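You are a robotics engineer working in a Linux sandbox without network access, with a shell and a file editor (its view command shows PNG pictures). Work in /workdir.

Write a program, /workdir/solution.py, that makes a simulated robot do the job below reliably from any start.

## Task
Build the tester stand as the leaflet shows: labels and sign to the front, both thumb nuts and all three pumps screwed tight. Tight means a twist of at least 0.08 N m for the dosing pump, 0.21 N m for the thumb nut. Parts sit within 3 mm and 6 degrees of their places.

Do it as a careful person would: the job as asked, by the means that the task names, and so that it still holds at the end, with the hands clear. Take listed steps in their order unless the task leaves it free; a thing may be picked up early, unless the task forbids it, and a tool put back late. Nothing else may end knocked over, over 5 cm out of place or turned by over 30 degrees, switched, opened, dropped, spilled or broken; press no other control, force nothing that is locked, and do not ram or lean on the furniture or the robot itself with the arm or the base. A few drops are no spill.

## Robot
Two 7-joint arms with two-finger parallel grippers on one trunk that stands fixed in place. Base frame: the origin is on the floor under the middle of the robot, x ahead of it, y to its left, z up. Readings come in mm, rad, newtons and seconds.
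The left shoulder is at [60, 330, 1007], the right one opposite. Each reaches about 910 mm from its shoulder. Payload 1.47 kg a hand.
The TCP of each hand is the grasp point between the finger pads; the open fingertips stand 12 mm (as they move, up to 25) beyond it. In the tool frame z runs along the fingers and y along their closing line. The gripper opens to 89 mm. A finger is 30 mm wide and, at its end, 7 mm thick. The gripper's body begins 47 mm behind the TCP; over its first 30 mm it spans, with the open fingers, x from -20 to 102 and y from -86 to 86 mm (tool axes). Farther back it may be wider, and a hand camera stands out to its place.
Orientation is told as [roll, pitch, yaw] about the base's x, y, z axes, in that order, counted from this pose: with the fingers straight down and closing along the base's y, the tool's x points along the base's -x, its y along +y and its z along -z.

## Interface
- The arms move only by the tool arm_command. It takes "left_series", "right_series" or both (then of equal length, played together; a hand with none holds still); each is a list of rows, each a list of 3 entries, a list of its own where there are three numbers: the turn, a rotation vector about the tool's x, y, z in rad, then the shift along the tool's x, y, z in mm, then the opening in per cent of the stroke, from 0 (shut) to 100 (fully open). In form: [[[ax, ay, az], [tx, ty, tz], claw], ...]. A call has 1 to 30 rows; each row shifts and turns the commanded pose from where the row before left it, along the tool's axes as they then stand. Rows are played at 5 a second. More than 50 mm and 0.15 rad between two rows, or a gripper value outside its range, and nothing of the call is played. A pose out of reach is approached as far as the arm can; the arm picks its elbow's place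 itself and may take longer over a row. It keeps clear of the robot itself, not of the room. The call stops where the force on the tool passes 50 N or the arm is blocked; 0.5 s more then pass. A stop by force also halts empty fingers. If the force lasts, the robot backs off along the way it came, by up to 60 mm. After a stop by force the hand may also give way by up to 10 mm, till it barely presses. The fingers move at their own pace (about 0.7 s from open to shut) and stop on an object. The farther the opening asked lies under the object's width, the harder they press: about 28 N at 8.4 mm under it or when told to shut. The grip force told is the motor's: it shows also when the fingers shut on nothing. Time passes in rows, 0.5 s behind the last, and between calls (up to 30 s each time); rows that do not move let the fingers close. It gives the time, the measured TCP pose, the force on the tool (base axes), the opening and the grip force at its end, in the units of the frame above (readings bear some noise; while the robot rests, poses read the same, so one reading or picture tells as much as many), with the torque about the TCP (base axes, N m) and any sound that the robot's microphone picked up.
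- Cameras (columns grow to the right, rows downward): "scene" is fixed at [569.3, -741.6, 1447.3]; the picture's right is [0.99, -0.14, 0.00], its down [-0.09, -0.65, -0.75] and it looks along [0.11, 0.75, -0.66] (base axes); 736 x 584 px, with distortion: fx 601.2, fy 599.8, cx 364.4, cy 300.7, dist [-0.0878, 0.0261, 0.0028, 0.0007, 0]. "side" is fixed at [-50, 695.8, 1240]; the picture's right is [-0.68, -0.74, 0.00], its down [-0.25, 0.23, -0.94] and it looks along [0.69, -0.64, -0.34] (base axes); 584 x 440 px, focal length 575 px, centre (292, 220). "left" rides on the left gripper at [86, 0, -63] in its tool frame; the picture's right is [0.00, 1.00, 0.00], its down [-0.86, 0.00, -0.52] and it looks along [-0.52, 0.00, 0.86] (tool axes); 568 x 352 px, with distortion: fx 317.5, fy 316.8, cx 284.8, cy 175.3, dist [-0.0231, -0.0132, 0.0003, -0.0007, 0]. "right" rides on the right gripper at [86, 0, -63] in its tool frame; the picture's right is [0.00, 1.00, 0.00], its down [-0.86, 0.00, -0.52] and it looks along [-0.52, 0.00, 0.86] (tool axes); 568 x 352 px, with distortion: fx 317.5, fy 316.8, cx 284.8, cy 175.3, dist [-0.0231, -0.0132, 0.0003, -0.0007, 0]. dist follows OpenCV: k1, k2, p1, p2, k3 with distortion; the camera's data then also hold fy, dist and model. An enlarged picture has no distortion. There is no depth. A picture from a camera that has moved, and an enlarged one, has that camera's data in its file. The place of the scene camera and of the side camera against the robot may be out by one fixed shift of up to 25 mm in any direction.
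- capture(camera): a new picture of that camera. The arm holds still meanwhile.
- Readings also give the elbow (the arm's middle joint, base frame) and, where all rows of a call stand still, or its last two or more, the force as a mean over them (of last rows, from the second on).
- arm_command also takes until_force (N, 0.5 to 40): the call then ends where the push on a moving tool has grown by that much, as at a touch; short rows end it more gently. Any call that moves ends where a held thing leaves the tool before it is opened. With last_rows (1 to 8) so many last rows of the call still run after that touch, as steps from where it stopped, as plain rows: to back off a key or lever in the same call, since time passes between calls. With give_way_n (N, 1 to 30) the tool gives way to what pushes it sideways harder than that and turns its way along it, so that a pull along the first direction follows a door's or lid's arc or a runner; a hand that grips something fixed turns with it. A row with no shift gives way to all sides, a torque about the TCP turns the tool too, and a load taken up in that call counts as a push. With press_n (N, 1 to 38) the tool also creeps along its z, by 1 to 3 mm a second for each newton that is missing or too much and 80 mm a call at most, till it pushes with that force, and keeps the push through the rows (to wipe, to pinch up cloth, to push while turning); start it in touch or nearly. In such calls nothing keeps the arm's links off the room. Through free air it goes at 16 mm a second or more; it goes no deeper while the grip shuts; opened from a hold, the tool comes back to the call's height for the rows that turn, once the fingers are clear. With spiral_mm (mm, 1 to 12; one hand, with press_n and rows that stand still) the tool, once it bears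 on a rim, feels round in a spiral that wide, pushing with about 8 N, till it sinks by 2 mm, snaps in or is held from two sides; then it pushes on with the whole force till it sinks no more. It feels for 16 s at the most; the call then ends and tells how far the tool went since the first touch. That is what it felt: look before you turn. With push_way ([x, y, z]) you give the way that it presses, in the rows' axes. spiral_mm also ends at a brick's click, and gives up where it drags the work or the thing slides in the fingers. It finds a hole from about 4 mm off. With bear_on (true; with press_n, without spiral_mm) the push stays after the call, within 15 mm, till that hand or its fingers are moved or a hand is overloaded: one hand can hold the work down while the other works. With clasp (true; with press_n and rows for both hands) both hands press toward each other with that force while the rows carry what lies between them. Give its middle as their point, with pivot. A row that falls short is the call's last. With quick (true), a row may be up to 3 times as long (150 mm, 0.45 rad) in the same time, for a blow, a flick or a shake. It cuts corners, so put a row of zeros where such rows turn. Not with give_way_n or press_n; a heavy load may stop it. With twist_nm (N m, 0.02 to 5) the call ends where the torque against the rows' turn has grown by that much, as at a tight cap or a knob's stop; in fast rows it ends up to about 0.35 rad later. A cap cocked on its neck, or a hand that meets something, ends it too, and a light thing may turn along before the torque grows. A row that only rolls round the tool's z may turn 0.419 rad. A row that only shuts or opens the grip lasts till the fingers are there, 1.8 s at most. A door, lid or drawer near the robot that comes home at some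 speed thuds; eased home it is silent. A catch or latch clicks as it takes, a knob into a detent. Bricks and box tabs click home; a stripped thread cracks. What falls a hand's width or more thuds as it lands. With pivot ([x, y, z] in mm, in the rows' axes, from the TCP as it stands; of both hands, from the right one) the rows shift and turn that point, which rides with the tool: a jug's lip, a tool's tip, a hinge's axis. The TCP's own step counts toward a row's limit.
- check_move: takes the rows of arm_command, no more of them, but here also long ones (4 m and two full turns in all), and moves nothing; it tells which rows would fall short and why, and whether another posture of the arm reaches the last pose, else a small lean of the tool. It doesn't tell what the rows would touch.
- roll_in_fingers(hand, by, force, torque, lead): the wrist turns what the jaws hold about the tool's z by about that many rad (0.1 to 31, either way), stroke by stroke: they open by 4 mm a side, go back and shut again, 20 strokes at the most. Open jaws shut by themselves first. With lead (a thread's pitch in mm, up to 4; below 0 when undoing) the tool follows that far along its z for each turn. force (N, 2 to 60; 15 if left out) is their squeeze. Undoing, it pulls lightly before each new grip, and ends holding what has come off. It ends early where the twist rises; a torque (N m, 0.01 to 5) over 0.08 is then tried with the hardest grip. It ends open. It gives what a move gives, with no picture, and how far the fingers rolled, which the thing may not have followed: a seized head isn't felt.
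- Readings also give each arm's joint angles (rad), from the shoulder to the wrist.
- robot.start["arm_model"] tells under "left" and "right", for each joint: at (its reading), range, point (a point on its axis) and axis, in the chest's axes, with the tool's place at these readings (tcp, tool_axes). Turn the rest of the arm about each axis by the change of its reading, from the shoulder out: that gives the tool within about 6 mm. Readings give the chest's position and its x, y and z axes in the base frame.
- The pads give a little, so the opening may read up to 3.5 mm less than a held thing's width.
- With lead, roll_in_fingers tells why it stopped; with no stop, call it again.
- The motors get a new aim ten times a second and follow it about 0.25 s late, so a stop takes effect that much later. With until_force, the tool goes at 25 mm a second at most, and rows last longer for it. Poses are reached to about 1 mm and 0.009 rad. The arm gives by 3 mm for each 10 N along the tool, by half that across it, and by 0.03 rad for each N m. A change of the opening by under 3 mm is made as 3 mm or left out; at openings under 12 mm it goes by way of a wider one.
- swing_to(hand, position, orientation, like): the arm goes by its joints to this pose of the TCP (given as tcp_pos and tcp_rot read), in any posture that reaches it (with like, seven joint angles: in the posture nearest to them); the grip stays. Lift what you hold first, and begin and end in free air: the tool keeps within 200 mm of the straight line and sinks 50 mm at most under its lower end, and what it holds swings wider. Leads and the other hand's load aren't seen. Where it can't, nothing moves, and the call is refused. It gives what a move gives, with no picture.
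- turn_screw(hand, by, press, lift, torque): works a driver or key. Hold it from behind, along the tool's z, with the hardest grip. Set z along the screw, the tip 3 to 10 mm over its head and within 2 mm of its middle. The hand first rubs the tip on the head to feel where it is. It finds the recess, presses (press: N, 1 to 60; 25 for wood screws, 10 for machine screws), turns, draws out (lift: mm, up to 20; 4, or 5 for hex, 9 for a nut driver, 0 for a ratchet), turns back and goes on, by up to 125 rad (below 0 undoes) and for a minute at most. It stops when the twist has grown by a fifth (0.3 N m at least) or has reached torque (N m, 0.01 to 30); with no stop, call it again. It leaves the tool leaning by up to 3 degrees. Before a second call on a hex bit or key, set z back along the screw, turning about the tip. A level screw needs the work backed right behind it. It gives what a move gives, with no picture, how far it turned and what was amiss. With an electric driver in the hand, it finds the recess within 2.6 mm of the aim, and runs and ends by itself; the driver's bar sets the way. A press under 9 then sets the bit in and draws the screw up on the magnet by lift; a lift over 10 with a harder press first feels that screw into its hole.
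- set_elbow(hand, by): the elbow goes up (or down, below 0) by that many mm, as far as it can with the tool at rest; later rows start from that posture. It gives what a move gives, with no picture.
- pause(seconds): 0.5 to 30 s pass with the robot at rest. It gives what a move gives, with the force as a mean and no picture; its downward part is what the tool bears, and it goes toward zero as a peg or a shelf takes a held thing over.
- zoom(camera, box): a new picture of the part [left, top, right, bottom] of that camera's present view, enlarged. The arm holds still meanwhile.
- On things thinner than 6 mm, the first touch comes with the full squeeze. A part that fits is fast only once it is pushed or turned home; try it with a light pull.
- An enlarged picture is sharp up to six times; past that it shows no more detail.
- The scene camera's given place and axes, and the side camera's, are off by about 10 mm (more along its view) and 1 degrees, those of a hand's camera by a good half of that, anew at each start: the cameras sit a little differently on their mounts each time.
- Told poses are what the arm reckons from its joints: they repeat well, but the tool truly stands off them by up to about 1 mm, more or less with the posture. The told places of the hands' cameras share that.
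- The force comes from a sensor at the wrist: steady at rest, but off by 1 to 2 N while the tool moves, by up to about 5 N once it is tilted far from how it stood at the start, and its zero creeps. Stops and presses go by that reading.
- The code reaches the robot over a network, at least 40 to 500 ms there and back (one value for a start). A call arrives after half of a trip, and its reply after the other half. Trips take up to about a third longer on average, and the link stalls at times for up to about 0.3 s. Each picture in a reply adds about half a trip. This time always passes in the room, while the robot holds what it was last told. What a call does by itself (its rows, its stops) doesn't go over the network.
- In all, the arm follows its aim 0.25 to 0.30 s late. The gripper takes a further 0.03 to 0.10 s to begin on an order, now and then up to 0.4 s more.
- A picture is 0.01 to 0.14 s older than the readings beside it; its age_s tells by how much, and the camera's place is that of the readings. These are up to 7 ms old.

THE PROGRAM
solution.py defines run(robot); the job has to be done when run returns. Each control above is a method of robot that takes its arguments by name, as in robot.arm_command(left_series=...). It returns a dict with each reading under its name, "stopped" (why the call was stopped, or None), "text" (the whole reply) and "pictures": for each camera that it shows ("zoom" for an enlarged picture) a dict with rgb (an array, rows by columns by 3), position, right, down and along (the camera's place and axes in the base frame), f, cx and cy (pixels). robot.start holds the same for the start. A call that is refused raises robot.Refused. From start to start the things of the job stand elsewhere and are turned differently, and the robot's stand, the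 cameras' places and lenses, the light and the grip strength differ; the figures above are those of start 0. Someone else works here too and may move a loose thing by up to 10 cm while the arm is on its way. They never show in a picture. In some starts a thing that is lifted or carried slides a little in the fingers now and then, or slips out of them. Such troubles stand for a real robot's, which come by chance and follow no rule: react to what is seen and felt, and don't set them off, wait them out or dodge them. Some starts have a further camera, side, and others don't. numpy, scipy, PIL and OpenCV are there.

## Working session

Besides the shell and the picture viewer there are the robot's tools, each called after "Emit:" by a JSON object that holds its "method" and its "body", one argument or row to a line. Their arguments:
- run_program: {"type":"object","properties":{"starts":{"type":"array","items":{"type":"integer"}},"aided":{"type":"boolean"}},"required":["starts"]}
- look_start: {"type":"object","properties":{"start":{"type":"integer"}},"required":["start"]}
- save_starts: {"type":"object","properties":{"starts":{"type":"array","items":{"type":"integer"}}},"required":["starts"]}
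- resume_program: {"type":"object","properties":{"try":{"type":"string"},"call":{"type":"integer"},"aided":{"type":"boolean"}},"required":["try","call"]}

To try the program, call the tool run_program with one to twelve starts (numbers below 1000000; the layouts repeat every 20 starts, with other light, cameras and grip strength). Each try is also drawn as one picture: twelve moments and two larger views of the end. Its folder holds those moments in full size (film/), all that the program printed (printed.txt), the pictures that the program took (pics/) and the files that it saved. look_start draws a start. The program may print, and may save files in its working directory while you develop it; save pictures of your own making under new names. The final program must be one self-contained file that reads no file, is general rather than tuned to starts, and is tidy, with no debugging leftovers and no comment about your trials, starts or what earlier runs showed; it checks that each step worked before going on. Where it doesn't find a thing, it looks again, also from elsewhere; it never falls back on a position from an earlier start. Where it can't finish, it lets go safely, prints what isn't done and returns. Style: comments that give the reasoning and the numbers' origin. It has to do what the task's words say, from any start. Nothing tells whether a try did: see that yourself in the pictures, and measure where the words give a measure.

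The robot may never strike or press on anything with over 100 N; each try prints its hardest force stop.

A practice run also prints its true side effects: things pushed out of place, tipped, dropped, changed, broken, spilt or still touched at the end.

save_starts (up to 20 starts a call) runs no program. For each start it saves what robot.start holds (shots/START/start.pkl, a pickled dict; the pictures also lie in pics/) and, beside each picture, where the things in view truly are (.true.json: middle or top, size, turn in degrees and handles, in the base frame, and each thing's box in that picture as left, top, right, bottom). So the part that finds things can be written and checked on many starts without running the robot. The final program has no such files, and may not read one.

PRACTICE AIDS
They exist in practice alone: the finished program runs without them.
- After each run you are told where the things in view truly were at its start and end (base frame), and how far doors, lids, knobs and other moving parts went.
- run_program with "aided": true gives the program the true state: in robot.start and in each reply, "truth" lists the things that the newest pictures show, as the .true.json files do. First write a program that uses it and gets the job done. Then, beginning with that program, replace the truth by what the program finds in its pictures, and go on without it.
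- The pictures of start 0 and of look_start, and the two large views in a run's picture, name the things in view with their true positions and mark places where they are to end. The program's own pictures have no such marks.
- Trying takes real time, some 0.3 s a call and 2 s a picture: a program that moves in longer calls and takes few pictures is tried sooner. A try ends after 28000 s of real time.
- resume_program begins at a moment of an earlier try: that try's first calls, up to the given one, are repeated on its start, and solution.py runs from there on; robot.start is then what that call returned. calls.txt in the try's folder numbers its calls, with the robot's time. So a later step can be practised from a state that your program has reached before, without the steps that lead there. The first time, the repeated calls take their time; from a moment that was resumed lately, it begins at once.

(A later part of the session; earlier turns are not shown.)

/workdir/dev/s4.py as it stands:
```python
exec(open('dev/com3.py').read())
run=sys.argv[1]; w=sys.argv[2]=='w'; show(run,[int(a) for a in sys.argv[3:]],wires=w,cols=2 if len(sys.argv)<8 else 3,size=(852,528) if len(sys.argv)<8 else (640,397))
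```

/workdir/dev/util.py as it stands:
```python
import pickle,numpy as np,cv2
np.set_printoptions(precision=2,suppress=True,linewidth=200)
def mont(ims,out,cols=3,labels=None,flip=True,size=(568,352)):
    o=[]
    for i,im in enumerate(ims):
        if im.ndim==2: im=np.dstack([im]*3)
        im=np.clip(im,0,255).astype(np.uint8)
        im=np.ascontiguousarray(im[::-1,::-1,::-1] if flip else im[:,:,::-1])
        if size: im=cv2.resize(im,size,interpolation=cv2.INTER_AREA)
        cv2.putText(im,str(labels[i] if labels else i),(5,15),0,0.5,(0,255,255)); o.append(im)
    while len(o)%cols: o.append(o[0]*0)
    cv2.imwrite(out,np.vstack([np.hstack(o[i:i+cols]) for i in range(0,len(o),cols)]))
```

```bash
cd /workdir; head -c 29000 src/g_job.py
```

```text
# --------------------------------------------------------------------------------------------
# The job
# --------------------------------------------------------------------------------------------

TRIES = 10
# After a miss the part is measured more closely. If that misses too, the aim is varied by the cameras' error.
AIMS = ((0, 0), (0, 0), (1.2, 0), (-1.2, 0), (0, 1.2), (0, -1.2))
FIT = 2.2               # mm by which the opening may miss a held part's width; a nut's corners make 1.6
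SHORT = 3.0             # mm by which a part may miss its seat: the task's limit
APPROACH = 70.0         # height above a grip at which the tips clear the part and the camera has it in the middle


class Job(Scene):

    # Choosing hand and grip

    def room(self, part, hand, grip, place):
        """The gap (mm) that a hand has when it comes down to this grip with the part at `place`.

        It is 0 if the arm can't get there or can't lift the part out of its seat.
        """
        tool, foot = place @ grip, grip.inv(part.foot)
        if tool.R[2, 2] > -0.4 or abs(tool.R[2, 1]) > 0.6:      # not from above, or one finger under the other
            return 0.0
        if not (hand.manages(tool, part.play, foot) and hand.manages(tool.up(part.depth + 5), 3.5, foot)):
            return 0.0
        return self.clearances(hand, [tool, tool.up(25), tool.up(50)], part.opening, part, loaded=False).min()

    def spots(self, part):
        """Poses in which a part can be put aside: on its fixture, or where the bench's front has most room."""
        others, body = [t for t in self.things() if t is not part], surface(part.solids, 8.0)
        points = at_height(grid((20, 20), (460, 20)) + vec(FRONT + 70, 0), self.bench)
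        merits = np.min([t.distance(points + 10 * EZ) for t in others], 0).clip(0, 100)
        merits -= 0.05 * np.linalg.norm(points - part.place().p, axis=1)
        spots = [part.home @ Pose(R=rz(yaw)) for yaw in (0, 180)] if part is self.plate else []
        for _ in range(4):
            point = points[merits.argmax()]
            merits[np.linalg.norm(points - point, axis=1) < 110] = -np.inf
            for rest in part.rests:
                for yaw in range(0, 360, 45):
                    spot = Pose(point, rz(yaw)) @ rest.shifted(-rest(part.middle) * vec(1, 1, 0))
                    if spot(body)[:, 0].min() > FRONT + 15 and min(t.distance(spot(body)).min() for t in others) > 15:
                        spots.append(spot)
        return spots

    def plan(self, part, goals):
        """The next move on the shortest way to one of the goals: a hand, a grip, and the goal or a spot on the way."""
        start = part.place()
        hands = sorted(self.hands, key=lambda h: np.linalg.norm(h.shoulder - start.p))
        usual, odd = ([(hand, grip) for grip in grips for hand in hands] for grips in (part.grips(), part.odd_grips()))
        room = functools.lru_cache(maxsize=None)(lambda hold, place: self.room(part, *hold, place))

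        def choices():
            """The ways to hold it where it is, in groups from the best to the worst."""
            if part.holder in self.hands:
                yield [(part.holder, part.pose.inv)]
                return
            for holds in (usual, odd):
                for gap in (5.0, 1.5, 0.8):
                    yield [hold for hold in holds if room(hold, start) > gap]

        places, spots = goals, None
        while places:
            for holds in choices():
                for place in places:
                    for hold in holds:
                        if room(hold, place) > 0.8:
                            return *hold, place
            onward = [hold for hold in usual + odd if any(room(hold, place) > 0.8 for place in places)]
            spots = self.spots(part) if spots is None else [spot for spot in spots if spot not in places]
            places = [spot for spot in spots if any(room(hold, spot) > 1.5 for hold in onward)]
        part.lost = part.holder not in self.hands
        raise Trouble("no hand can bring the %s from where it is to its place" % part.name)

    def fetch(self, part, seats, above=0.0):
        """Get the part into a hand that can take it to a seat, setting it down on the way if need be. Gives that seat."""
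        goals = [self.base.pose @ seat.up(above) for seat in seats]
        for _ in range(5):
            if part.lost:
                self.locate(part)
            hand, grip, place = self.plan(part, goals)
            note("plan", part.name, hand.name, "grip", grip, "tool", part.place() @ grip, "to", place, place @ grip)
            if part.holder is not hand:
                self.pick(part, hand, grip)
            if place in goals:
                return seats[goals.index(place)]
            self.set_down(part, place)
        raise Trouble("the %s does not get any nearer to its place" % part.name)

    # Taking up and setting down

    def pick(self, part, hand, grip):
        part.holder, part.pose = None, part.place()
        hand.opening = STROKE       # out of the camera's way
        self.travel(hand, (part.pose @ grip).up(APPROACH))
        # It may have been moved since it was last seen.
        turns = np.linspace(-18, 18, 13) if part.period or part.pose.tilt > 45 else (0,)
        if home_in([hand.look()], part, part.pose, turns, self.things(), span=4.5) < SURE:
            part.lost = True
            raise Trouble("the %s is not where it was" % part.name)
        tool = part.pose @ grip
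        hand.set_opening(part.opening)
        hand.move(tool.up(APPROACH - 15))
        if hand.feel(tool):
            part.lost = True
            raise Trouble("the fingers met something above the %s" % part.name)
        self.take_hold(hand, part, grip)
        if hand.feel(tool.up(part.depth + 8), 12.0):        # the stand would move at 15 N
            self.let_go(part, None, part.place())
            raise Trouble("the %s does not come free" % part.name)

    def take_hold(self, hand, part, grip):
        hand.idle = hand.moment[2]
        hand.set_opening(part.width - 12)       # 8.4 mm under the width gives the full squeeze
        if abs(hand.width - part.width) > FIT:
            part.lost = True
            raise Trouble("the fingers shut to %.1f mm on the %s" % (hand.width, part.name))
        hand.load, part.holder, part.pose = part, hand, grip.inv

    def align(self, shots):
        """Fit the stand to the first shot and the others to the stand: each arm errs by up to 1 mm with its posture."""
        def fitted():
            frees = [Free(self.base, "pose", (1.5, 1.5, 0.5, 0, 0, 0.4))]
            frees += [Free(shot, "tool", (1.5, 1.5, 1.5, 0.2, 0.2, 0.2)) for shot in shots[1:]]
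            return agreement(fit([(shot, thing) for shot in shots for thing in self.stand()], frees, self.things(), (4, 2, 2)))

        if not shots:
            raise Trouble("no hand gets to where it sees the stand")
        if fitted() > SURE:
            return
        # It is loose on the bench and may have been pushed, by up to 10 cm.
        near, kept = fitted(), self.base.pose
        turned = [Pose(kept.p, rz(yaw) @ kept.R) for yaw in np.linspace(-30, 30, 21)]
        search(shots, self.base, turned, grid((105, 3), (105, 3), (0, 1)), self.things(), blur=2.5)
        home_in(shots, self.base, self.base.pose, np.linspace(-2, 2, 5), self.things(), span=4.5)
        if fitted() < max(near + 0.1, SURE):
            self.base.pose = kept
            if near < 0.8 * SURE:
                raise Trouble("the stand can't be made out")

    def sight(self, part, closely):
        """Measure how a held part sits in the fingers, against the stand.

        The pads fix all but its slide and its turn between them. Its own hand's picture tells little of
        depth, so in doubt the other hand looks too, and the part is searched for in case it has slid far.
        """
        hand, held, others = part.holder, part.pose, self.things()
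        shots, spread = [hand.look()], (2, 0.2, 1.5, 0, part.sway, 0)
        self.align(shots)
        if not closely and refine(shots, part, others, spread, (8, 4, 2, 2)) > 0.75:
            return
        part.pose = held
        shots += self.view(part.place()(part.middle) - EZ * part.depth / 2, 20 * hand.side, 60, 290)
        self.park(self.other(hand))
        self.align(shots)
        spread = (2, 0.3, 2, 0.2, max(part.sway, 1.0), 0.2)
        near, kept = refine(shots, part, others, spread, (5, 3, 2, 2)), part.pose
        leans = [Pose(R=ry(lean)) @ held for lean in np.linspace(-14, 14, 15)]
        search(shots, part, leans, grid((12, 1.5), (0, 1), (12, 1.5)), others)
        far = refine(shots, part, others, spread)
        if far < near + 0.08:
            part.pose = kept
        if max(near, far) < SURE:
            raise Trouble("the %s does not look as it should in the fingers" % part.name)

    def let_go(self, part, holder, pose, rise=APPROACH):
        hand = part.holder
        hand.set_opening(part.opening)
        hand.load, part.holder, part.pose = None, holder, pose
        if rise:
            hand.move(hand.pose.up(rise), step=20.0)

    def set_down(self, part, spot):
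        """Put a held part aside. It may tip or roll when it is let go, so it has to be looked for afterwards."""
        tool = spot @ part.pose.inv
        self.travel(part.holder, tool.up(25))
        part.holder.feel(tool.up(-5))
        self.let_go(part, None, spot)
        part.lost = True

    def height(self, part, seat):
        """How far a held part's foot is above where it is when the part sits in a seat."""
        return (part.place()(part.foot) - (self.base.pose @ seat)(part.foot))[2]

    def insert(self, part, seats, above=0.0):
        """Fetch a part and lower it into one of the seats, or onto a thread that takes `above` it. Gives the seat."""
        seat = self.fetch(part, seats, above)
        hand = part.holder

        def tool(height):
            return (self.base.pose @ seat @ part.pose.inv).shifted(vec(*AIMS[part.misses % len(AIMS)], above + height))

        self.travel(hand, tool(part.depth + 20))
        self.sight(part, closely=part.misses > 0)
        hand.settle(tool(part.depth + 3))
        hand.feel(tool(-3))
        if self.height(part, seat) - above > part.rim / 2:      # it bears on a rim: the seats have 1 mm of play at most
            note("spiral", part.name, round(self.height(part, seat) - above, 1))
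            hand.press(6.0, spiral_mm=3.0)
        short = self.height(part, seat) - above
        note("short", part.name, round(short, 1))
        if short > part.rim / 2:
            part.misses += 1
            raise Trouble("the %s stopped %.1f mm above its seat" % (part.name, short))
        return seat

    def recover(self, part):
        """After trouble: bring the hands up into free air, and note whether the part is still held."""
        for hand in self.hands:
            if hand.load and abs(hand.width - hand.load.width) > FIT:
                hand.load.pose, hand.load.holder, hand.load.lost, hand.load = hand.load.place(), None, True, None
            if hand not in self.parked:
                if not hand.load and hand.opening < part.opening:
                    hand.set_opening(part.opening)
                if hand.pose(hand.foot())[2] < self.bench + 170:
                    hand.go(hand.pose.up(part.depth + 10 if hand.load else APPROACH), step=15.0)

    def persist(self, part, step, *arguments):
        """Do a step of the leaflet, looking afresh and trying again when something goes wrong."""
        for _ in range(TRIES):
            try:
                return step(part, *arguments)
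            except Trouble as trouble:
                print("trouble:", trouble)
                self.recover(part)
        raise Trouble("the %s could not be fitted" % part.name)

    def put_in(self, part, seats):
        seat = self.insert(part, seats)
        self.let_go(part, self.base, seat)
        self.check(part)

    def check(self, part):
        """Look at a part that has been let go, in doubt from more sides. It has to be where it was put."""
        seat, shots = part.pose, []
        for yaw in (0, 40, -40):
            shots += self.view(part.place()(part.middle), yaw, 55, 260)
            self.align(shots)
            part.lost = refine(shots, part, self.things(), (1.5, 1.5, 3, 2, part.play, 4 * (part.period > 0)), (5, 3, 2)) < SURE
            seen, part.pose = part.place(), seat
            off = np.linalg.norm((seen(part.middle) - part.place()(part.middle))[:2])
            rise = (seen(part.corners) - part.place()(part.corners))[:, 2].max()
            note("check", part.name, part.lost, round(off, 1), round(rise, 1), part.place().inv @ seen)
            if not part.lost and max(off, rise) < SHORT:
                break
        else:
            part.holder, part.pose = None, seen
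            raise Trouble("the %s is not in its seat" % part.name)
        if isinstance(part, Bottle):
            part.holder, part.pose = None, part.place()
            self.read_label(part, shots)
            if abs(wrap(part.pose.yaw - self.base.pose.yaw)) > 45:
                raise Trouble("the label of the %s is not to the front" % part.name)
            part.holder, part.pose = self.base, seat

    # Screwing

    def arc(self, hand, part, tool):
        """The widest span of the last joint (from, to) over which the open hand can turn round a part."""
        rolls = np.linspace(-ROLL_LIMIT + 3, ROLL_LIMIT - 3, 34)
        poses = [hand.eased(Pose(tool.p, rz(roll - hand.roll(tool)) @ tool.R)) for roll in rolls]
        free = np.r_[False, self.clearances(hand, poses, part.opening, part, loaded=False) > 1.0, False]
        changes = np.flatnonzero(np.diff(free)).reshape(-1, 2)
        if not len(changes):
            raise Trouble("there is no room to turn the %s" % part.name)
        first, end = max(changes, key=lambda c: c[1] - c[0])
        return rolls[first + (first > 0)], rolls[end - 1 - (end < len(rolls))]

    def take_straight(self, hand, part, seat, roll):
        """Take a part that sits on its thread along its axis, the last joint as near under `roll` as the part allows."""
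        thread = part.thread

        def tool():
            any_way = Pose((self.base.pose @ seat).p) @ part.grip((0, 0, thread.tips), part.place().yaw + thread.facet)
            back = thread.symmetry * math.floor((roll - hand.roll(any_way)) / thread.symmetry)
            return Pose(any_way.p, rz(back) @ any_way.R)

        hand.opening = part.opening
        if np.linalg.norm((hand.pose(hand.foot()) - tool().p)[:2]) < 5 and hand.pose.tilt < 5:
            hand.twist(hand.roll(hand.pose) - hand.roll(tool()), 23.0)
        else:
            self.travel(hand, tool().up(APPROACH))
            self.align([hand.look()])
        if thread.lift:
            hand.move(tool().up(thread.lift - 5))
            if hand.feel(tool()):
                raise Trouble("the fingers met something above the %s" % part.name)
        else:
            hand.move(tool())
        self.take_hold(hand, part, part.place().inv @ hand.pose)

    def screwing_hand(self, part, seat):
        tool = Pose((self.base.pose @ seat).p) @ part.grip((0, 0, part.thread.tips), 180)
        hand = min(self.hands, key=lambda h: (h.load is not part, h.stretch(tool) + 3 * (h in self.parked)))
        return hand, *self.arc(hand, part, tool)

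    def nozzle(self, pump):
        """Measure the yaw of a pump on its bottle. From the side, the nozzle is seen against the plate, not the black tray."""
        put = pump.pose
        for side in sorted((1, -1), key=lambda s: s * put.p[1]):
            shots = self.view(pump.place()((0, 0, 34)), 75 * side, 45, 180)
            if shots:
                self.align(shots)
                share = home_in(shots, pump, put, np.arange(-180, 180, 4), self.things(), span=1.5)
                yaw, pump.pose = pump.pose.yaw, put
                note("nozzle", round(yaw, 1), round(share, 2))
                if share > SURE:
                    pump.pose = Pose(put.p, rz(yaw))
                    return yaw
        raise Trouble("the nozzle of the %s can't be made out" % pump.name)

    def leave_on_thread(self, part, seat, height, rise):
        self.let_go(part, self.base, Pose(seat.up(height).p, rz(part.place().yaw - self.base.pose.yaw)), rise)

    def face_front(self, pump, seat):
        """Turn a loose pump on its neck till the nozzle points to the front: it comes tight after two full turns."""
        thread, (hand, low, high) = pump.thread, self.screwing_hand(pump, seat)
        for _ in range(4):
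            yaw = self.nozzle(pump) - 1.5       # tightening takes it that much farther
            if abs(yaw) < 3:
                return
            self.take_straight(hand, pump, seat, min((yaw + thread.symmetry) / 2, high))
            down, roll = hand.pose, hand.roll(hand.pose)
            fast = hand.feel(down.up(4), 6.0)       # lifted, or its thread would take while it is turned
            if not fast:
                hand.twist(np.clip(yaw, roll - high, roll - low), thread.pace)
            hand.feel(Pose(down.p, hand.pose.R))
            self.leave_on_thread(pump, seat, thread.start, APPROACH)
            if fast:
                return

    def unscrew(self, pump, seat):
        """Undo a pump, and a sixth of a turn more, so that it rests loose on its neck."""
        thread, (hand, low, high) = pump.thread, self.screwing_hand(pump, seat)
        left = thread.length + 60
        while left > 1:
            self.take_straight(hand, pump, seat, low + thread.symmetry)
            stroke = min(left, thread.span, high - hand.roll(hand.pose))
            hand.twist(-stroke, thread.pace, press_n=2.0)       # the light push makes the hand follow it up
            left -= stroke
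            self.leave_on_thread(pump, seat, thread.start * max(1 - left / thread.length, 0), thread.lift)

    def stroke(self, hand, thread, end, first):
        """Turn a held part till the last joint is at `end`, pressing lightly. True once it is tight."""
        # The thread takes only under a push, so the first stroke lets that build up and then starts slowly.
        lead = (0, 0, 0, 0, 1, 2, 4, 6, 9, 13, 19) if first else ()
        while hand.roll(hand.pose) > end + 5:
            stopped = hand.twist(hand.roll(hand.pose) - end, thread.pace, lead, press_n=4.0, twist_nm=thread.snug)
            lead = ()
            if stopped and "torque grew" not in stopped:
                raise Trouble("the %s hand stopped: %s" % (hand.name, stopped))
            if stopped:
                # The stop may be a jolt. A tight thread keeps up its torque through further small steps.
                torques = [0.0, 0.0]
                while len(torques) < 10 and torques[-2] < thread.tight and hand.roll(hand.pose) > end - 3:
                    hand.twist(2.3, 2.3)
                    torques = sorted(torques + [hand.moment[2] - hand.idle])
                if torques[-2] > thread.enough:
                    return True
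        return False

    def screw(self, part, seat):
        """Screw a part tight that sits on its thread, held or not, and let go of it."""
        thread, (hand, low, high) = part.thread, self.screwing_hand(part, seat)
        turned = 0.0
        while turned < 1.6 * thread.length:
            if not hand.load:
                self.take_straight(hand, part, seat, high + 2)
            before, tight = hand.roll(hand.pose), False
            try:
                if not turned:
                    hand.press(4.0)
                tight = self.stroke(hand, thread, max(low, before - thread.span), first=not turned)
            finally:        # whatever happens, the hand must not rise with it: it would lift the stand
                turned += before - hand.roll(hand.pose)
                rest = 0.0 if tight else thread.start * max(1 - turned / thread.length, 0)
                note("stroke", part.name, self.base.pose.inv @ part.place(), round(turned), tight)
                self.leave_on_thread(part, seat, rest, APPROACH if tight else thread.lift)
            if tight:
                note("TIGHT", part.name, "turned", round(turned), "yaw", round(part.pose.yaw))
                return self.check(part)
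        part.holder, part.pose, part.lost = None, part.place(), True        # it can't be on its thread: look how it lies
        raise Trouble("the %s does not come tight" % part.name)

    def fit_nut(self, nut, seats):
        if nut.holder is not self.base:     # else an earlier try got it onto its thread
            seat = self.insert(nut, seats, nut.thread.start)
            if nut.pose.tilt > 1.5:         # it has to be taken straight to be turned
                self.let_go(nut, self.base, seat.up(nut.thread.start))
        if nut.holder is self.base:
            self.check(nut)
        self.screw(nut, seats[0])

    def fit_pump(self, pump, seats):
        if pump.holder is not self.base:
            seat = self.insert(pump, seats, pump.thread.start)
            self.let_go(pump, self.base, seat.up(pump.thread.start))
        self.check(pump)
        for tries_left in (2, 1, 0):
            self.face_front(pump, seats[0])
            self.screw(pump, seats[0])
            if abs(self.nozzle(pump)) < 5.5:        # the task's 6 degrees, less the measure's error
                return
            if tries_left:      # its thread took late
                self.unscrew(pump, seats[0])
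        print("A pump is tight, but its nozzle points %.0f degrees off the front." % abs(pump.pose.yaw))

    # The sign

    def slot_in(self, sign, seat):
        """The slot is only 0.6 mm wider and longer than the sign, so a corner goes in first and finds the end."""
        self.fetch(sign, [seat])
        hand = sign.holder

        def tool(x, y, height, lean):
            """With the corner this far from its place, and the bottom edge rising from it by `lean` degrees."""
            corner = Pose(sign.foot)
            return self.base.pose @ seat @ corner @ Pose((x, y, height), rx(lean)) @ corner.inv @ sign.pose.inv

        self.travel(hand, tool(0, 4, 32, 3))
        self.sight(sign, closely=True)
        for x in (0, 1.5, -1.5, 3, -3):
            hand.move(tool(x, 4, 20, 3), step=10.0)
            if not hand.feel(tool(x, 4, 11, 3), 3.0):
                break
        else:
            raise Trouble("the corner of the sign does not find the slot")
        hand.move(tool(x, -1, 11, 3), step=2.0)
        hand.feel(tool(0, -1, -3, 1), 3.0)
        short = self.height(sign, seat)
        note("short", sign.name, x, round(short, 1))
        if short > SHORT:
            raise Trouble("the sign stopped %.1f mm above its seat" % short)
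        self.let_go(sign, self.base, seat)

    def set_upright(self, sign, seat):
        """Nudge the sign upright, where it stands on its own edge. Leaning in the slot's play, its middle is 5 mm off.

        It tips over from 1.2 degrees on, so a finger brings it to just short of upright and lets it settle.
        """
        sign.holder, sign.pose, gap = self.base, seat, 14.0      # leaning, its top is 10 mm off
        astride = self.base.pose @ seat @ sign.grip((0, 37, 171), 90, -50)
        hand = min(self.hands, key=lambda h: h.stretch(astride))
        hand.opening = 2 * gap + sign.width
        self.travel(hand, astride.up(40))
        hand.move(astride, step=10.0)
        for _ in range(TRIES):
            hand.play([hand.pose] * 10)
            leans = [seat @ Pose(R=ry(lean)) for lean in np.linspace(-3.5, 3.5, 15)]
            share = search([hand.look()], sign, leans, grid((0, 1), (1.5, 1.5), (1.5, 1.5)), self.things())
            off, sign.pose = sign.pose(sign.middle)[0] - seat.p[0], seat
            note("lean", round(off, 1), round(share, 2))
            if abs(off) < 1.2:      # the measure is good to about a millimetre
                break
            way = self.base.pose.R[:, 0] * -np.sign(off)
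            hand.move(astride.shifted(way * (gap - 1)), step=1.0)
            hand.move(astride, step=3.0)
        hand.move(astride.up(APPROACH), step=20.0)

    def fit_sign(self, sign, seat):
        if sign.lost or np.linalg.norm(sign.place().p - (self.base.pose @ seat).p) > 2 * SHORT or sign.holder in self.hands:
            self.slot_in(sign, seat)
        self.set_upright(sign, seat)
        self.check(sign)

    def steps(self):
        """The leaflet's steps in their order: the part, what is done with it, and where."""
        yield self.tray, self.put_in, [Pose((RECESS, 0, FLOOR), rz(yaw)) for yaw in (0, 180)]
        for colour, y in sorted(POCKETS.items(), key=lambda item: item[1]):
            yield self.bottles[colour], self.put_in, [Pose((ROW, y, FLOOR))]
        yield self.plate, self.put_in, [Pose((ROW, 0, SHOULDER), rz(yaw)) for yaw in (0, 180)]
        yaws = sorted(range(-180, 180, 30), key=abs)
        for nut, y in zip(sorted(self.nuts, key=lambda n: n.place().p[1]), STUDS):
            yield nut, self.fit_nut, [Pose((ROW, y, SHOULDER + 5), rz(yaw)) for yaw in yaws]
        for pump, y in zip(sorted(self.pumps, key=lambda p: p.place().p[1]), sorted(POCKETS.values())):
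            yield pump, self.fit_pump, [Pose((ROW, y, FLOOR + NECK_TOP - 11), rz(yaw)) for yaw in yaws]
        yield self.sign, self.fit_sign, Pose((SLOT, 0, FLOOR))

    def withdraw(self):
        """Put aside what a hand still holds, and take both hands out of the way."""
        for hand in sorted(self.hands, key=lambda h: not h.load):
            try:
                part = hand.load
                if part:
                    spots = [part.home] * (part.fixture > 0) + self.spots(part)
                    self.set_down(part, max(spots, key=lambda s: min(self.room(part, hand, part.pose.inv, s), 1.5)))
                self.park(hand)
            except (Trouble, hand.robot.Refused) as trouble:
                print("the %s hand is not out of the way: %s" % (hand.name, trouble))


def run(robot):
    job, steps = Job(robot), None
    try:
        job.survey()
        steps = list(job.steps())
        while steps:
            job.persist(*steps[0])
            steps.pop(0)
        print("The stand is built.")
    except (Trouble, robot.Refused) as trouble:
        # Later steps build on earlier ones, so none is taken out of turn.
        print("Given up: %s. Not done: %s." % (trouble, ", ".join(step[0].name for step in steps) if steps else "every step"))
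    job.withdraw()
```

```bash
cd /workdir; sed -n 255,362p src/b_vision.py; cat dev/h1.py dev/wrap.py dev/com3.py; cat /tmp/f.py; ls; ls tries 2>/dev/null | tail -30
```

```text
        lines = uv[:, None] + offsets[:, None] * self.normal[:, None]
        sideways = (self.normal[:, ::-1] * vec(1, -1))[:, None]
        colour = sum(sample(self.shot.rgb, lines + s * sideways) for s in (-1.2, 0, 1.2)) / 3
        tone = np.where(self.crease[:, None], brightness(colour), self.thing.shade(colour))

        def slope(a):
            return (a[:, :-4] + a[:, 1:-3] - a[:, 3:-1] - a[:, 4:]) / 3

        return offsets[2:-2], np.linalg.norm(slope(colour), axis=-1) * (slope(tone) > 0)

    def match(self, reach):
        """Find each edge in the picture within `reach` px; strong and near ones are preferred."""
        uv = self.pixels()
        offsets, slope = self.slopes(uv, reach)
        left, mid, right = slope[:, :-2], slope[:, 1:-1], slope[:, 2:]
        peak = (mid >= left) & (mid > right) & (mid > 3.0)        # 3 grey levels a pixel is above the grain
        score = peak * np.minimum(mid, 40) * np.exp(-0.7 * (offsets[1:-1] / reach) ** 2)
        rows, best = np.arange(len(uv)), score.argmax(1)
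        a, b, c = left[rows, best], mid[rows, best], right[rows, best]
        shift = offsets[1:-1][best] + 0.25 * (a - c) / np.minimum(a - 2 * b + c, -1e-6)
        self.weight = (score[rows, best] > 0) * np.minimum(b / 12, 1.0)
        self.found = uv + self.normal * np.where(self.weight > 0, shift, 0)[:, None]

    def misfit(self):
        return ((self.pixels() - self.found) * self.normal).sum(1)


def jaws(hand, width):
    return Thing("fingers", finger_solids(width), dark, Pose(), 2.0, holder=hand)


def fingers(shot):
    """The jaws as they stood in a shot."""
    return jaws(shot.hand, shot.width)


class Free:
    """A pose that a fit may change: obj.attr, with a standard deviation (mm, degrees) for each freedom."""

    def __init__(self, obj, attr, spread):
        self.obj, self.attr, self.first = obj, attr, getattr(obj, attr)
        self.spread = np.r_[spread[:3], np.radians(spread[3:])]
        self.axes = np.flatnonzero(self.spread)
        self.values = np.zeros(len(self.axes))

    def set(self, values):
        self.values, d = values, np.zeros(6)
        d[self.axes] = values * self.spread[self.axes]
        setattr(self.obj, self.attr, self.first.nudged(d))


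def solve(outlines, frees, cuts):
    """Gauss-Newton steps that move the free poses onto matched edges; misfits over `cut` px are ignored."""
    def misfits():
        return np.concatenate([o.misfit() for o in outlines])

    trust = np.concatenate([o.weight for o in outlines])
    for cut in cuts:
        error, columns = misfits(), []
        for free in frees:
            values = free.values
            for probe in np.eye(len(values)) * 0.01:
                free.set(values + probe)
                columns.append((misfits() - error) / 0.01)
            free.set(values)
        jacobian, x = np.array(columns).T, np.concatenate([f.values for f in frees])
        # Neighbouring edge points err alike, so each counts as if it were good to 1.5 px only.
        weight = trust * np.clip(1 - (error / cut) ** 2, 0, 1) ** 2 / 1.5 ** 2
        x = x - np.linalg.solve(jacobian.T @ (jacobian * weight[:, None]) + np.eye(len(x)),
                                jacobian.T @ (weight * error) + x)
        for free, values in zip(frees, np.split(x, np.cumsum([len(f.axes) for f in frees]))):
            free.set(values)


def outlines_of(pairs, others, creases=True):
    out = []
    for shot, thing in pairs:
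        around = [o for o in others if o is not thing] + ([] if thing.name == "fingers" else [fingers(shot)])
        around += [jaws(h, h.width) for h in {o.holder for o in others} - {None, shot.hand} if not isinstance(h, Thing)]
        out.append(Outline(shot, thing, around, creases))
    return [o for o in out if len(o.points)]


def fit(pairs, frees, others, reaches):
    """Match and solve in turn for pairs of (shot, thing), with search widths (px) from coarse to fine."""
    outlines = []
    for reach in reaches:
        outlines = outlines_of(pairs, others, creases=reach <= 3)
        if not outlines:
            break
        for outline in outlines:
            outline.match(reach)
        solve(outlines, frees, [1.6 * reach, 0.8 * reach])
    return outlines


def grid(*spans):
    """All combinations of (half width, step) ranges, as rows."""
    axes = [np.arange(-round(half / step), round(half / step) + 1) * step for half, step in spans]
    return np.stack(np.meshgrid(*axes, indexing="ij"), -1).reshape(-1, len(spans))


def search(shots, thing, poses, shifts, others, blur=1.3):
    """Put the thing at the best of all poses x shifts, judged by the edges that it would have there.

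    The pictures are blurred by about half a step of the shifts, so that no edge falls between two.
    """
    best, best_pose = -1.0, poses[0]

# practice harness: let go of carried parts at random points, to exercise the recovery
import random
_DROPS = {}
_PLAN = dict(P={'drip tray': .35, 'bottle': .35, 'locking plate': .6, 'thumb nut': .6}, STEPS=7, FIRST=0)
_travel = Scene.travel
def _travel2(self, hand, goal):
    part = hand.load
    if part and not _DROPS:
        random.seed(repr(self.bottles['green'].home) + repr(hand.mount.p))
    if part and part not in _DROPS:
        p = [v for k, v in _PLAN['P'].items() if k in part.name]
        _DROPS[part] = bool(p) and random.random() < p[0]
    if not (part and _DROPS[part]):
        return _travel(self, hand, goal)
    _DROPS[part] = False
    cmd = hand.robot.arm_command
    class R:
        Refused = hand.robot.Refused
        def __getattr__(s, n): return getattr(real, n)
        def arm_command(s, **k):
            rows = k[hand.name + '_series']; i = random.randrange(max(1, len(rows) - 2)); claw = rows[0][2]
            hand.robot = real
            cmd(**{hand.name + '_series': rows[:i] + [[a, b, 100] for a, b, _ in rows[i:i + 2]]})
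            cmd(**{hand.name + '_series': [[[0, 0, 0], [0, 0, 0], 100]] * 3})
            r = dict(cmd(**{hand.name + '_series': [[[0, 0, 0], [0, 0, 0], claw]]}))
            r['stopped'] = 'HARNESS drop at %s' % np.round(r[hand.name + '_tcp_pos'])
            return r
    real = hand.robot; hand.robot = R()
    try: return _travel(self, hand, goal)
    finally: hand.robot = real
Scene.travel = _travel2
_steps = Job.steps
Job.steps = lambda self: list(_steps(self))[:_PLAN['STEPS']]
_loc = Scene.locate
def _loc2(self, part):
    _loc(self, part); _print('[%d] found' % _N[0], part.name, part.pose, np.round(part.pose.R[:, 2], 1))
Scene.locate = _loc2


# ---- dev wrapper ----
import pickle, time, traceback, os
np.set_printoptions(precision=2, suppress=True, linewidth=220)
_LOG, _TR, _JOB, _N = [], [], [], [0]
def note(*a):
    _TR.append('   # ' + ' '.join(str(x) for x in a))
def _state(job):
    who = lambda h: None if h is None else h.name
    return dict(parts=[(None if p.pose is None else (p.pose.p, p.pose.R), who(p.holder), p.lost, getattr(getattr(p, 'label', None), 'drawn', None)) for p in [job.base] + job.parts],
                fix=[(f.pose.p, f.pose.R) for f in job.fixtures], bench=job.bench,
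                hands=[(h.pose.p, h.pose.R, h.width, h.opening, h.mount.p, h.mount.R, h in job.parked) for h in job.hands], offs=[h.offset for h in job.hands])
class _Spy:
    def __init__(s, r): s._r = r; s.start = r.start
    def __getattr__(s, name):
        f = getattr(s._r, name)
        if name == 'Refused': return f
        def call(**k):
            r = f(**k); _N[0] += 1
            hn = k.get('hand') or k.get('camera') or ('left' if 'left_series' in k else 'right')
            if hn not in ('left', 'right'): hn = 'left'
            rows = k.get(hn + '_series')
            line = '%d t=%.1f %s %s' % (_N[0], r.get('clock', 0), name[:4], hn[0])
            if name == 'capture':
                line += ' shot %d' % len(_LOG)
                _LOG.append((_N[0], hn, _state(_JOB[0]), r["pictures"].get(hn), r.get("truth")))
            elif hn + '_tcp_pos' in r:
                P = Pose(r[hn + '_tcp_pos'], Rotation.from_euler('xyz', r[hn + '_tcp_rot']).as_matrix() @ DOWN)
                line += ' n=%d %s %s F%s M%s w=%.1f' % (len(rows or []), {a: b for a, b in k.items() if a in ('until_force', 'press_n', 'twist_nm', 'spiral_mm')} or '', P,
                    np.array(r[hn + '_wrist_force']), np.array(r[hn + '_moment']), r[hn + '_width'])
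                line += ' q[%s]' % ' '.join('%.1f' % q for q in r[hn + '_joint angles'])
                if r['stopped']: line += ' STOP ' + r['stopped'][:110]
                line += ''.join(' | ' + l[:160] for l in r['text'].split('\n') if any(w in l for w in ('sound', 'out of reach', 'spiral', 'heard')))
            _TR.append(line)
            return r
        return call
def _traced(owner, name):
    f = owner[name] if isinstance(owner, dict) else getattr(owner, name)
    def g(*a, **k):
        t = time.process_time(); r = f(*a, **k)
        p = [x for x in a if isinstance(x, Part)]
        note(name, *[(x.name, x.pose) for x in p], r if not isinstance(r, float) else round(r, 2), 'cpu %.1f' % (time.process_time() - t), a[0].base.pose if name == 'align' else '')
        return r
    owner.__setitem__(name, g) if isinstance(owner, dict) else setattr(owner, name, g)
for _n in ('refine', 'calibrate', 'face_label'): _traced(globals(), _n)
for _n in ('sight', 'align', 'arc'): _traced(Job, _n)
_init = Job.__init__
def _init2(self, robot):
    _init(self, robot); _JOB.append(self)
Job.__init__ = _init2
_persist = Job.persist
def _persist2(self, part, *a):
    note('==== STEP', part.name, 'call', _N[0]); _CK.append((_N[0], _state(self))); return _persist(self, part, *a)
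Job.persist = _persist2
_CK = []
_print = print
def print(*a):
    note('PRINT', *a); _print('[%d]' % _N[0], ' '.join(map(str, a))[:110])
_run = run
def run(robot):
    t = time.time()
    try:
        _run(_Spy(robot))
    except Trouble as tr:
        note(traceback.format_exc()); _print("GAVE UP", tr)
    except Exception:
        note(traceback.format_exc()); _print(traceback.format_exc()[-500:])
    finally:
        _CK.append((_N[0], _state(_JOB[0])))
        _print('calls', _N[0], 'shots', len(_LOG), 'wall %.0f' % (time.time() - t))
        open('trace.txt', 'w').write('\n'.join(_TR)); pickle.dump((_LOG, _CK), open('log.pkl', 'wb'))
exec(open('/workdir/dev/com2.py').read())
def note(*a): print(*a)
class FakeRobot:
    start=pickle.load(open('/workdir/shots/0/start.pkl','rb'))
def setstate(job,st):
    H={h.name:h for h in job.hands}; H['base']=job.base; H[None]=None
    for h,(p,R,w,o,mp,mR,pk) in zip(job.hands,st['hands']):
        h.pose=Pose(p,R); h.width=w; h.opening=o; h.mount=Pose(mp,mR); h.load=None
    for q,(pose,who,lost,lab) in zip([job.base]+job.parts,st['parts']):
        q.pose=None if pose is None else Pose(*pose); q.holder=H[who]; q.lost=lost
        if lab is not None: q.label.drawn=lab
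        if who in('left','right'): H[who].load=q
    job.bench=st['bench']
    for h,o in zip(job.hands,st.get('offs',[np.zeros(3)]*2)): h.shoulder=h.shoulder+o-h.offset; h.offset=o
    job.parked={h for h,x in zip(job.hands,st['hands']) if x[6]}
    if st['fix']:
        keep=[(q,q.pose) for q in job.parts]
        for q in job.parts: q.pose=Pose(np.random.rand(3))
        job.set_fixtures()
        for q,p in keep: q.pose=p
        for f,p in zip(job.fixtures,st['fix']): f.pose=Pose(*p)
        job.plate.home=job.fixtures[0].pose; job.sign.home=job.fixtures[1].pose
_C={}
def logof(run):
    if run not in _C: _C[run]=pickle.load(open(f'/workdir/runs/{run}/log.pkl','rb'))
    return _C[run]
def at(run,i):
    """job and shot at shot i"""
    L,CK=logof(run); n,hn,st,pic,tr=L[i]; job=Job(FakeRobot); setstate(job,st)
    return job,Shot(pic,job.hands[hn=='right'])
def show(run,ids,out='pics/m.png',cols=2,wires=True,size=(852,528)):
    ims=[]
    for i in ids:
        j,s=at(run,i); ims.append(wire(s,[t for t in j.things() if t.tone is not None] if wires else [],sc=2))
    mont(ims,out,cols=cols,labels=list(ids),flip=False,size=size)
exec(open('dev/com3.py').read())
import re
if '-v' not in sys.argv:
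    def note(*a): pass
def case(run,far,near,name):
    j,_=at(run,far[0]); S=lambda ids:[(lambda s:(setattr(s,'hand',j.hands[s.hand.name=='right']),s)[1])(at(run,i)[1]) for i in ids]
    part=[p for p in j.parts if name in p.name and p.lost][0]; others=j.things()
    if hasattr(part,'label'): part.label.drawn=False
    st=[s.up(j.bench+h) for h in (0,FLOOR,SHOULDER+5) for s in part.stances]+[Pose((0,0,j.bench+part.fixture))]*(part.fixture>0)
    t=time.time(); shots=S(far); tried=[]; p=None
    for _,rough in candidates(shots,part,st,others,j.bench):
        if len(tried)==3 or any(np.linalg.norm(rough(part.middle)-m)<60 for m in tried): continue
        tried.append(rough(part.middle)); p=find_fallen(shots,part,rough,others,j.bench)
        if p: break
    f=lambda p:p and '%s z%s mid%s'%(p,np.round(p.R[:,2],1),np.round(p(part.middle)))
    t1=time.time(); near=S(near); q=p and find_fallen(near,part,p,others,j.bench); part.pose=q
    print(run[-7:],name,len(tried),p and np.round(p(part.middle)),'->',f(q),q and 'fill %.2f share %.2f'%(filling(near,part,others,j.bench),refine(near,part,others,(.1,.1,.1,0,0,0),(2,))),'%.0f+%.0fs'%(t1-t,time.time()-t1))
    IM.append(wire(near[0],[part] if q else [],sc=2))
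    return j,part
def cases(run):
    """first locate after each harness/natural drop"""
    L,_=logof(run); out=[]; T=open(f'runs/{run}/trace.txt').read()
    for m in re.finditer(r'PRINT trouble: .*(HARNESS|held thing left)',T):
        name=re.findall(r'==== STEP (\S+ \S+)',T[:m.start()])[-1]; ids=[int(x) for x in re.findall(r'shot (\d+)',T[m.end():])[:5]]
        if len(ids)==5 and not any(p.lost for p in at(run,ids[2])[0].parts): out.append((run,ids[:2],ids[2:],name))
    return out
IM=[]
if __name__=='__main__':
    C=[c for k in (60,61,62,63,64,66,69) for c in cases('049_start%d'%k)]+[('049_start64',(22,23),(24,25,26),'yellow')]
    for c in C: case(*c)
    mont(IM,'pics/m.png',cols=4,labels=list(range(len(IM))),flip=False,size=(480,298))
dev
pics
runs
shots
solution.py
src
start0
```

```bash
cd /workdir; ls runs | tr '\n' ' '; nproc; cat dev/com2.py | head -60; dev/T 049_start66 296 304; dev/T 049_start66 336 350
```

```text
002_start1 003_start1 004_start1 005_start1 007_start0 008_start0 009_start1 009_start2 009_start3 009_start4 010_start0 011_start0 012_start0 013_start0 014_start0 015_start0 016_start0 017_start0 018_start0 019_start0 022_start21 022_start26 022_start30 022_start31 022_start32 022_start33 022_start34 022_start35 022_start36 022_start37 022_start38 022_start39 023_start0 024_start0 025_start0 026_start0 026_start41 026_start42 026_start44 027_start44 028_start44 029_start41 029_start44 030_start44 031_start44 032_start42 032_start44 032_start45 032_start46 033_start47 033_start48 033_start49 033_start50 033_start51 033_start52 033_start53 033_start54 033_start55 033_start56 033_start57 033_start58 034_start49 035_start49 036_start49 037_start49 038_start49 039_start49 040_start56 041_start54 042_start54 043_start60 043_start61 043_start62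 043_start63 043_start64 043_start65 043_start66 043_start67 043_start68 043_start69 043_start70 043_start71 044_start72 044_start73 044_start74 044_start75 044_start76 044_start77 044_start78 044_start79 044_start80 044_start81 044_start82 044_start83 045_start83 046_start72 046_start74 046_start77 046_start81 047_start72 048_start72 049_start60 049_start61 049_start62 049_start63 049_start64 049_start65 049_start66 049_start69 2
import sys,json,glob,time,pickle
exec(open('/workdir/dev/util.py').read())
for _f in sorted(glob.glob('/workdir/src/*.py')): exec(compile(open(_f).read(),_f,'exec'))
class FakeHand:
    def __init__(s,name):
        s.name=name; s.width=88.8; s.side=1 if name=='left' else -1
        a=math.radians(31.144)
        s.told_mount=Pose([86.2,0,-62.4],np.array([[0,1,0],[-math.cos(a),0,-math.sin(a)],[-math.sin(a),0,math.cos(a)]]).T); s.mount=s.told_mount; s.pose=Pose()
def mstr(H): return '%s %s'%(H.mount.p-H.told_mount.p,np.degrees(turn_of(H.mount.R@H.told_mount.R.T)))
def loadlog(f):
    H={n:FakeHand(n) for n in ('left','right')}; out=[]
    for tag,n,p,R,w,c in pickle.load(open(f,'rb')):
        H[n].width=w; H[n].pose=Pose(p,R); s=Shot(c,H[n]); s.tag=tag; s.pic=c; out.append(s)
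    return H,out
def truth(k):
    th={}
    for f in glob.glob(f'/workdir/shots/{k%20}/pics/*.true.json'):
        for t in json.load(open(f))['things']: th[(t['name'],tuple(t['centre']))]=t
    T=[t for k,t in sorted(th.items())]; out=[]
    bs=sorted([t for t in T if 'bottle' in t['name']],key=lambda t:t['centre'][1])
    def P(t): return Pose(t['centre'][:2]+[t['foot_top_z'][0]],rz(t['yaw']+90))
    for t,(c,f) in zip(bs,(('orange',orange),('yellow',yellow),('green',green))):
        o=Bottle(c,f); o.pose=P(t); out.append(o)
    for t in T:
        n=t['name'].split()[-1]
        o={'plate':Plate,'tray':Tray,'sign':Sign,'nut':lambda:Nut('nut'),'pump':lambda:Pump('pump')}.get(n,lambda:None)()
        if o: o.pose=P(t).shifted([7,0,78] if n=='pump' else [0,0,0]); out.append(o)
    b=Base(); b.pose=Pose([700,0,740])
    return [b]+out
def draw(shot,outs,sc=2,tol=1.3,im=None):
    if im is None: im=cv2.resize(np.clip(shot.rgb,0,255).astype(np.uint8),None,fx=sc,fy=sc,interpolation=cv2.INTER_CUBIC)
    for o in outs:
        if o.shot is not shot: continue
        ok=(o.weight>0)&(np.abs(o.misfit())<tol) if hasattr(o,'weight') else np.ones(len(o.points),bool)
        for p,g in zip(o.pixels(),ok):
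            cv2.circle(im,tuple(int(round(((v+.5)*sc-.5)*16)) for v in p),14,(0,255,255) if g else (255,0,0),-1,cv2.LINE_AA,4)
    return im
def wire(shot,thing,sc=3,col=(255,0,0)):
    im=cv2.resize(np.clip(shot.rgb,0,255).astype(np.uint8),None,fx=sc,fy=sc,interpolation=cv2.INTER_CUBIC)
    for th in (thing if isinstance(thing,list) else [thing]):
      pl=th.place(shot); eye=pl.inv(shot.camera.p)
      for s in th.solids:
        for sh,t,p in s.edges(eye,1.5):
            ok=th.hit(eye,unit(sh-eye))[0]>np.linalg.norm(sh-eye,axis=1)-1.5
            ok&=shot.camera.inv(pl(p))[:,2]>20
            for q in shot.project(pl(p[ok])): cv2.circle(im,tuple(int(round(((np.clip(v,-999,2999)+.5)*sc-.5)*16)) for v in q),10,col,-1,cv2.LINE_AA,4)
    return im
RUNS=sorted(glob.glob('/workdir/runs/022_start*'))
def num(r): return int(r.split('start')[-1])
296 capt r shot 78
   # refine ('thumb nut', (532.5, -314.3, 740.1; yaw 0.0, tilt 0.0)) 0.97 
297 r n=1  (532.9, -315.3, 838.9; yaw 179.9, tilt 0.2) F[-0.2 -0.4 -0.8] w=38.9
298 r n=2  (532.5, -314.3, 823.8; yaw 179.9, tilt 0.2) F[-0.2 -0.5 -0.5] w=38.9
299 r n=15 {'until_force': 4.0} (532.4, -314.4, 769.8; yaw -179.6, tilt 0.5) F[-0.1 -0.6 -0.5] w=38.9
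300 r n=1  (532.4, -314.4, 769.9; yaw -179.6, tilt 0.5) F[-0.4 -0.6 -0.5] w=14.8
   # PRINT trouble: the fingers shut to 14.8 mm on the thumb nut
301 r n=1  (532.4, -314.4, 769.9; yaw -179.6, tilt 0.5) F[-0.3 -0.6 -0.5] w=38.9
302 r n=6  (533.2, -313.9, 839.7; yaw -179.6, tilt 0.5) F[ 0.  -0.6 -0.7] w=38.9
303 r n=24  (411.9, -345.8, 981.9; yaw 14.9, tilt 3.9) F[-0.2 -0.8 -0.7] w=88.9
304 capt r shot 79
336 capt r shot 88
337 r n=19  (581.1, -338.0, 832.2; yaw 170.1, tilt 4.1) F[-0.2 -0.4 -0.9] w=88.9
338 capt r shot 89
   # refine ('thumb nut', (568.8, -336.5, 757.1; yaw -180.0, tilt 0.0)) 0.7 
   # refine ('thumb nut', (569.0, -337.0, 758.3; yaw 180.0, tilt 1.4)) 0.99 
   # cand thumb nut 0.66 0.91 (569.0, -337.0, 758.3; yaw 180.0, tilt 1.4) [-0.  0. -1.]
   # refine ('thumb nut', (569.0, -336.8, 740.1; yaw 0.0, tilt 0.0)) 0.48 
   # refine ('thumb nut', (568.5, -337.4, 736.3; yaw 0.3, tilt 3.8)) 0.73 
   # cand thumb nut 0.64 0.65 (568.5, -337.4, 736.3; yaw 0.3, tilt 3.8) [0.  0.1 1. ]
   # plan thumb nut right grip (-17.7, -0.0, -11.7; yaw 0.0, tilt 55.0) tool (551.5, -337.1, 770.4; yaw 180.0, tilt 53.9) to (564.0, -346.0, 753.1; yaw 45.0, tilt 90.0) (555.7, -354.3, 770.8
339 r n=9  (552.2, -337.3, 840.6; yaw 179.9, tilt 53.8) F[-1.5  0.4 -0.2] w=88.9
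340 capt r shot 90
   # refine ('thumb nut', (567.9, -336.2, 758.3; yaw 180.0, tilt 1.4)) 1.0 
341 r n=1  (552.1, -337.8, 839.8; yaw 179.9, tilt 54.2) F[-1.3  0.3 -0.1] w=38.9
342 r n=2  (550.1, -336.2, 824.9; yaw 179.9, tilt 53.6) F[-1.4  0.4 -0.2] w=38.9
343 r n=15 {'until_force': 4.0} (550.9, -336.9, 770.2; yaw 179.9, tilt 54.1) F[-1.5  0.6 -0.2] w=38.9
344 r n=1  (550.5, -336.9, 770.4; yaw 179.9, tilt 54.1) F[-1.4  0.5 -0.1] w=14.8
   # PRINT trouble: the fingers shut to 14.8 mm on the thumb nut
345 r n=1  (550.6, -336.9, 770.5; yaw 179.9, tilt 54.1) F[-1.2  0.3 -0.1] w=38.9
346 r n=6  (550.9, -337.0, 840.2; yaw 179.9, tilt 54.1) F[-1.5  0.6 -0.2] w=38.9
347 r n=25  (447.2, -368.6, 982.0; yaw 15.1, tilt 3.9) F[-0.2 -0.1 -0.7] w=88.9
348 capt r shot 91
349 r n=23  (479.6, -400.4, 1021.7; yaw -179.9, tilt 0.2) F[-0.3 -0.3 -0.7] w=88.9
350 swin r n=0  (479.9, -400.2, 1021.9; yaw 180.0, tilt 0.0) F[-0.3 -0.2 -0.7] w=88.9
```

```bash
cd /workdir; dev/T 049_start66 270 296 | cut -c1-190; python3 dev/s4.py 049_start66 w 75 77 78 89 90 93
```

```text
270 l n=9 {'until_force': 4.0} (710.1, 78.4, 835.8; yaw 90.0, tilt 15.6) F[0.5 0.1 0.1] w=42.8 STOP row 9 (left hand): touch
271 l n=2  (709.7, 78.4, 837.0; yaw 89.9, tilt 15.6) F[ 0.1  0.1 -1.3] w=42.8
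272 l n=4 {'until_force': 4.0} (710.2, 79.3, 835.5; yaw 89.9, tilt 15.9) F[0.6 0.  0.4] w=42.8 STOP row 4 (left hand): touch
   # short yellow bottle -0.0
273 l n=1  (710.2, 79.3, 835.4; yaw 89.9, tilt 15.9) F[ 0.2  0.1 -0.1] w=54.4
274 l n=5  (710.6, 79.1, 905.8; yaw 89.9, tilt 15.9) F[0.  0.1 0.2] w=54.4
275 l n=15  (594.9, 67.2, 934.7; yaw 0.1, tilt 24.2) F[ 0.3 -0.5  0.2] w=88.6
276 capt l shot 74
   # refine ('yellow bottle', (10.7, 72.1, 13.3; yaw 0.3, tilt 0.2)) 0.81 
   # check yellow bottle False 0.6 -0.6 (0.7, 0.1, -0.7; yaw 0.3, tilt 0.2)
   # face_label ('yellow bottle', (710.1, 71.9, 754.0; yaw -0.1, tilt 0.0)) True 
   # ==== STEP locking plate call 276
   # plan locking plate left grip (0.0, 4.8, 16.5; yaw 90.0, tilt 12.0) tool (684.5, 334.7, 772.6; yaw 89.8, tilt 12.0) to (709.9, -0.1, 836.0; yaw -0.1, tilt 0.0) (709.9, 4.7, 852.5; yaw 89
277 l n=20  (684.9, 334.8, 841.4; yaw 89.9, tilt 12.0) F[-2.   0.1 -0.3] w=88.6
278 capt l shot 75
   # refine ('locking plate', (684.8, 330.4, 756.1; yaw -0.1, tilt 0.0)) 1.0 
279 l n=1  (686.0, 334.9, 842.6; yaw 89.9, tilt 11.9) F[0.3 0.  0. ] w=60.1
280 l n=2  (684.5, 335.0, 827.6; yaw 89.9, tilt 12.0) F[ 0.2 -0.1  0. ] w=60.1
281 l n=15 {'until_force': 4.0} (684.5, 334.2, 773.3; yaw 89.9, tilt 12.0) F[0.2 0.1 0.1] w=60.1
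282 l n=1  (684.4, 334.5, 773.6; yaw 89.9, tilt 12.4) F[0.7 0.4 0.2] w=47.9
283 l n=10 {'until_force': 12.0} (684.6, 335.5, 807.5; yaw 89.9, tilt 11.9) F[ 0.3 -0.1 -1.2] w=47.9
284 l n=21  (709.0, 4.0, 898.7; yaw 89.9, tilt 11.8) F[ 0.3 -0.3 -1.7] w=47.9
285 capt l shot 76
   # refine ('locking plate', (0.1, -0.0, 17.8; yaw 90.0, tilt 12.3)) 0.93 
   # sight ('locking plate', (0.1, -0.0, 17.8; yaw 90.0, tilt 12.3)) None 
286 l n=3  (710.1, 5.0, 883.4; yaw 89.9, tilt 12.4) F[ 0.5  0.2 -1.1] w=47.9
287 l n=10 {'until_force': 4.0} (710.4, 4.4, 854.5; yaw 89.9, tilt 12.4) F[-0.4  0.4  1. ] w=47.9 STOP row 10 (left hand): touch
288 l n=2  (710.4, 4.5, 855.8; yaw 89.8, tilt 12.4) F[ 0.3  0.  -1.1] w=47.9
289 l n=4 {'until_force': 4.0} (710.1, 4.7, 854.5; yaw 89.8, tilt 12.5) F[-0.2  0.4  0.6] w=47.9 STOP row 4 (left hand): touch
   # short locking plate 1.1
290 l n=1  (710.1, 4.7, 854.4; yaw 89.8, tilt 12.5) F[ 0.1 -0.1  0.1] w=60.8
291 l n=5  (710.2, 4.2, 924.5; yaw 90.0, tilt 12.4) F[0.3 0.2 0. ] w=60.8
292 l n=14  (596.3, -3.7, 968.5; yaw -0.0, tilt 23.9) F[0.3 0.  0.2] w=88.9
293 capt l shot 77
   # refine ('locking plate', (11.0, -0.2, 96.2; yaw 0.0, tilt 0.2)) 0.97 
   # check locking plate False 1.1 0.7 (1.0, -0.2, 0.2; yaw 0.0, tilt 0.2)
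   # ==== STEP thumb nut call 293
   # plan thumb nut right grip (0.0, 0.0, 29.4; yaw 180.0, tilt 0.0) tool (533.3, -314.9, 769.5; yaw -180.0, tilt 0.0) to (708.6, -125.7, 849.5; yaw -0.2, tilt 0.0) (708.6, -125.7, 878.9; ya
294 l n=26  (479.8, 400.1, 1021.2; yaw 180.0, tilt 0.1) F[0.2 0.  0.4] w=88.9
295 r n=6  (533.0, -315.0, 838.8; yaw 179.9, tilt 0.2) F[-0.3 -0.5 -0.3] w=88.6
296 capt r shot 78
   # refine ('thumb nut', (532.5, -314.3, 740.1; yaw 0.0, tilt 0.0)) 0.97 
```

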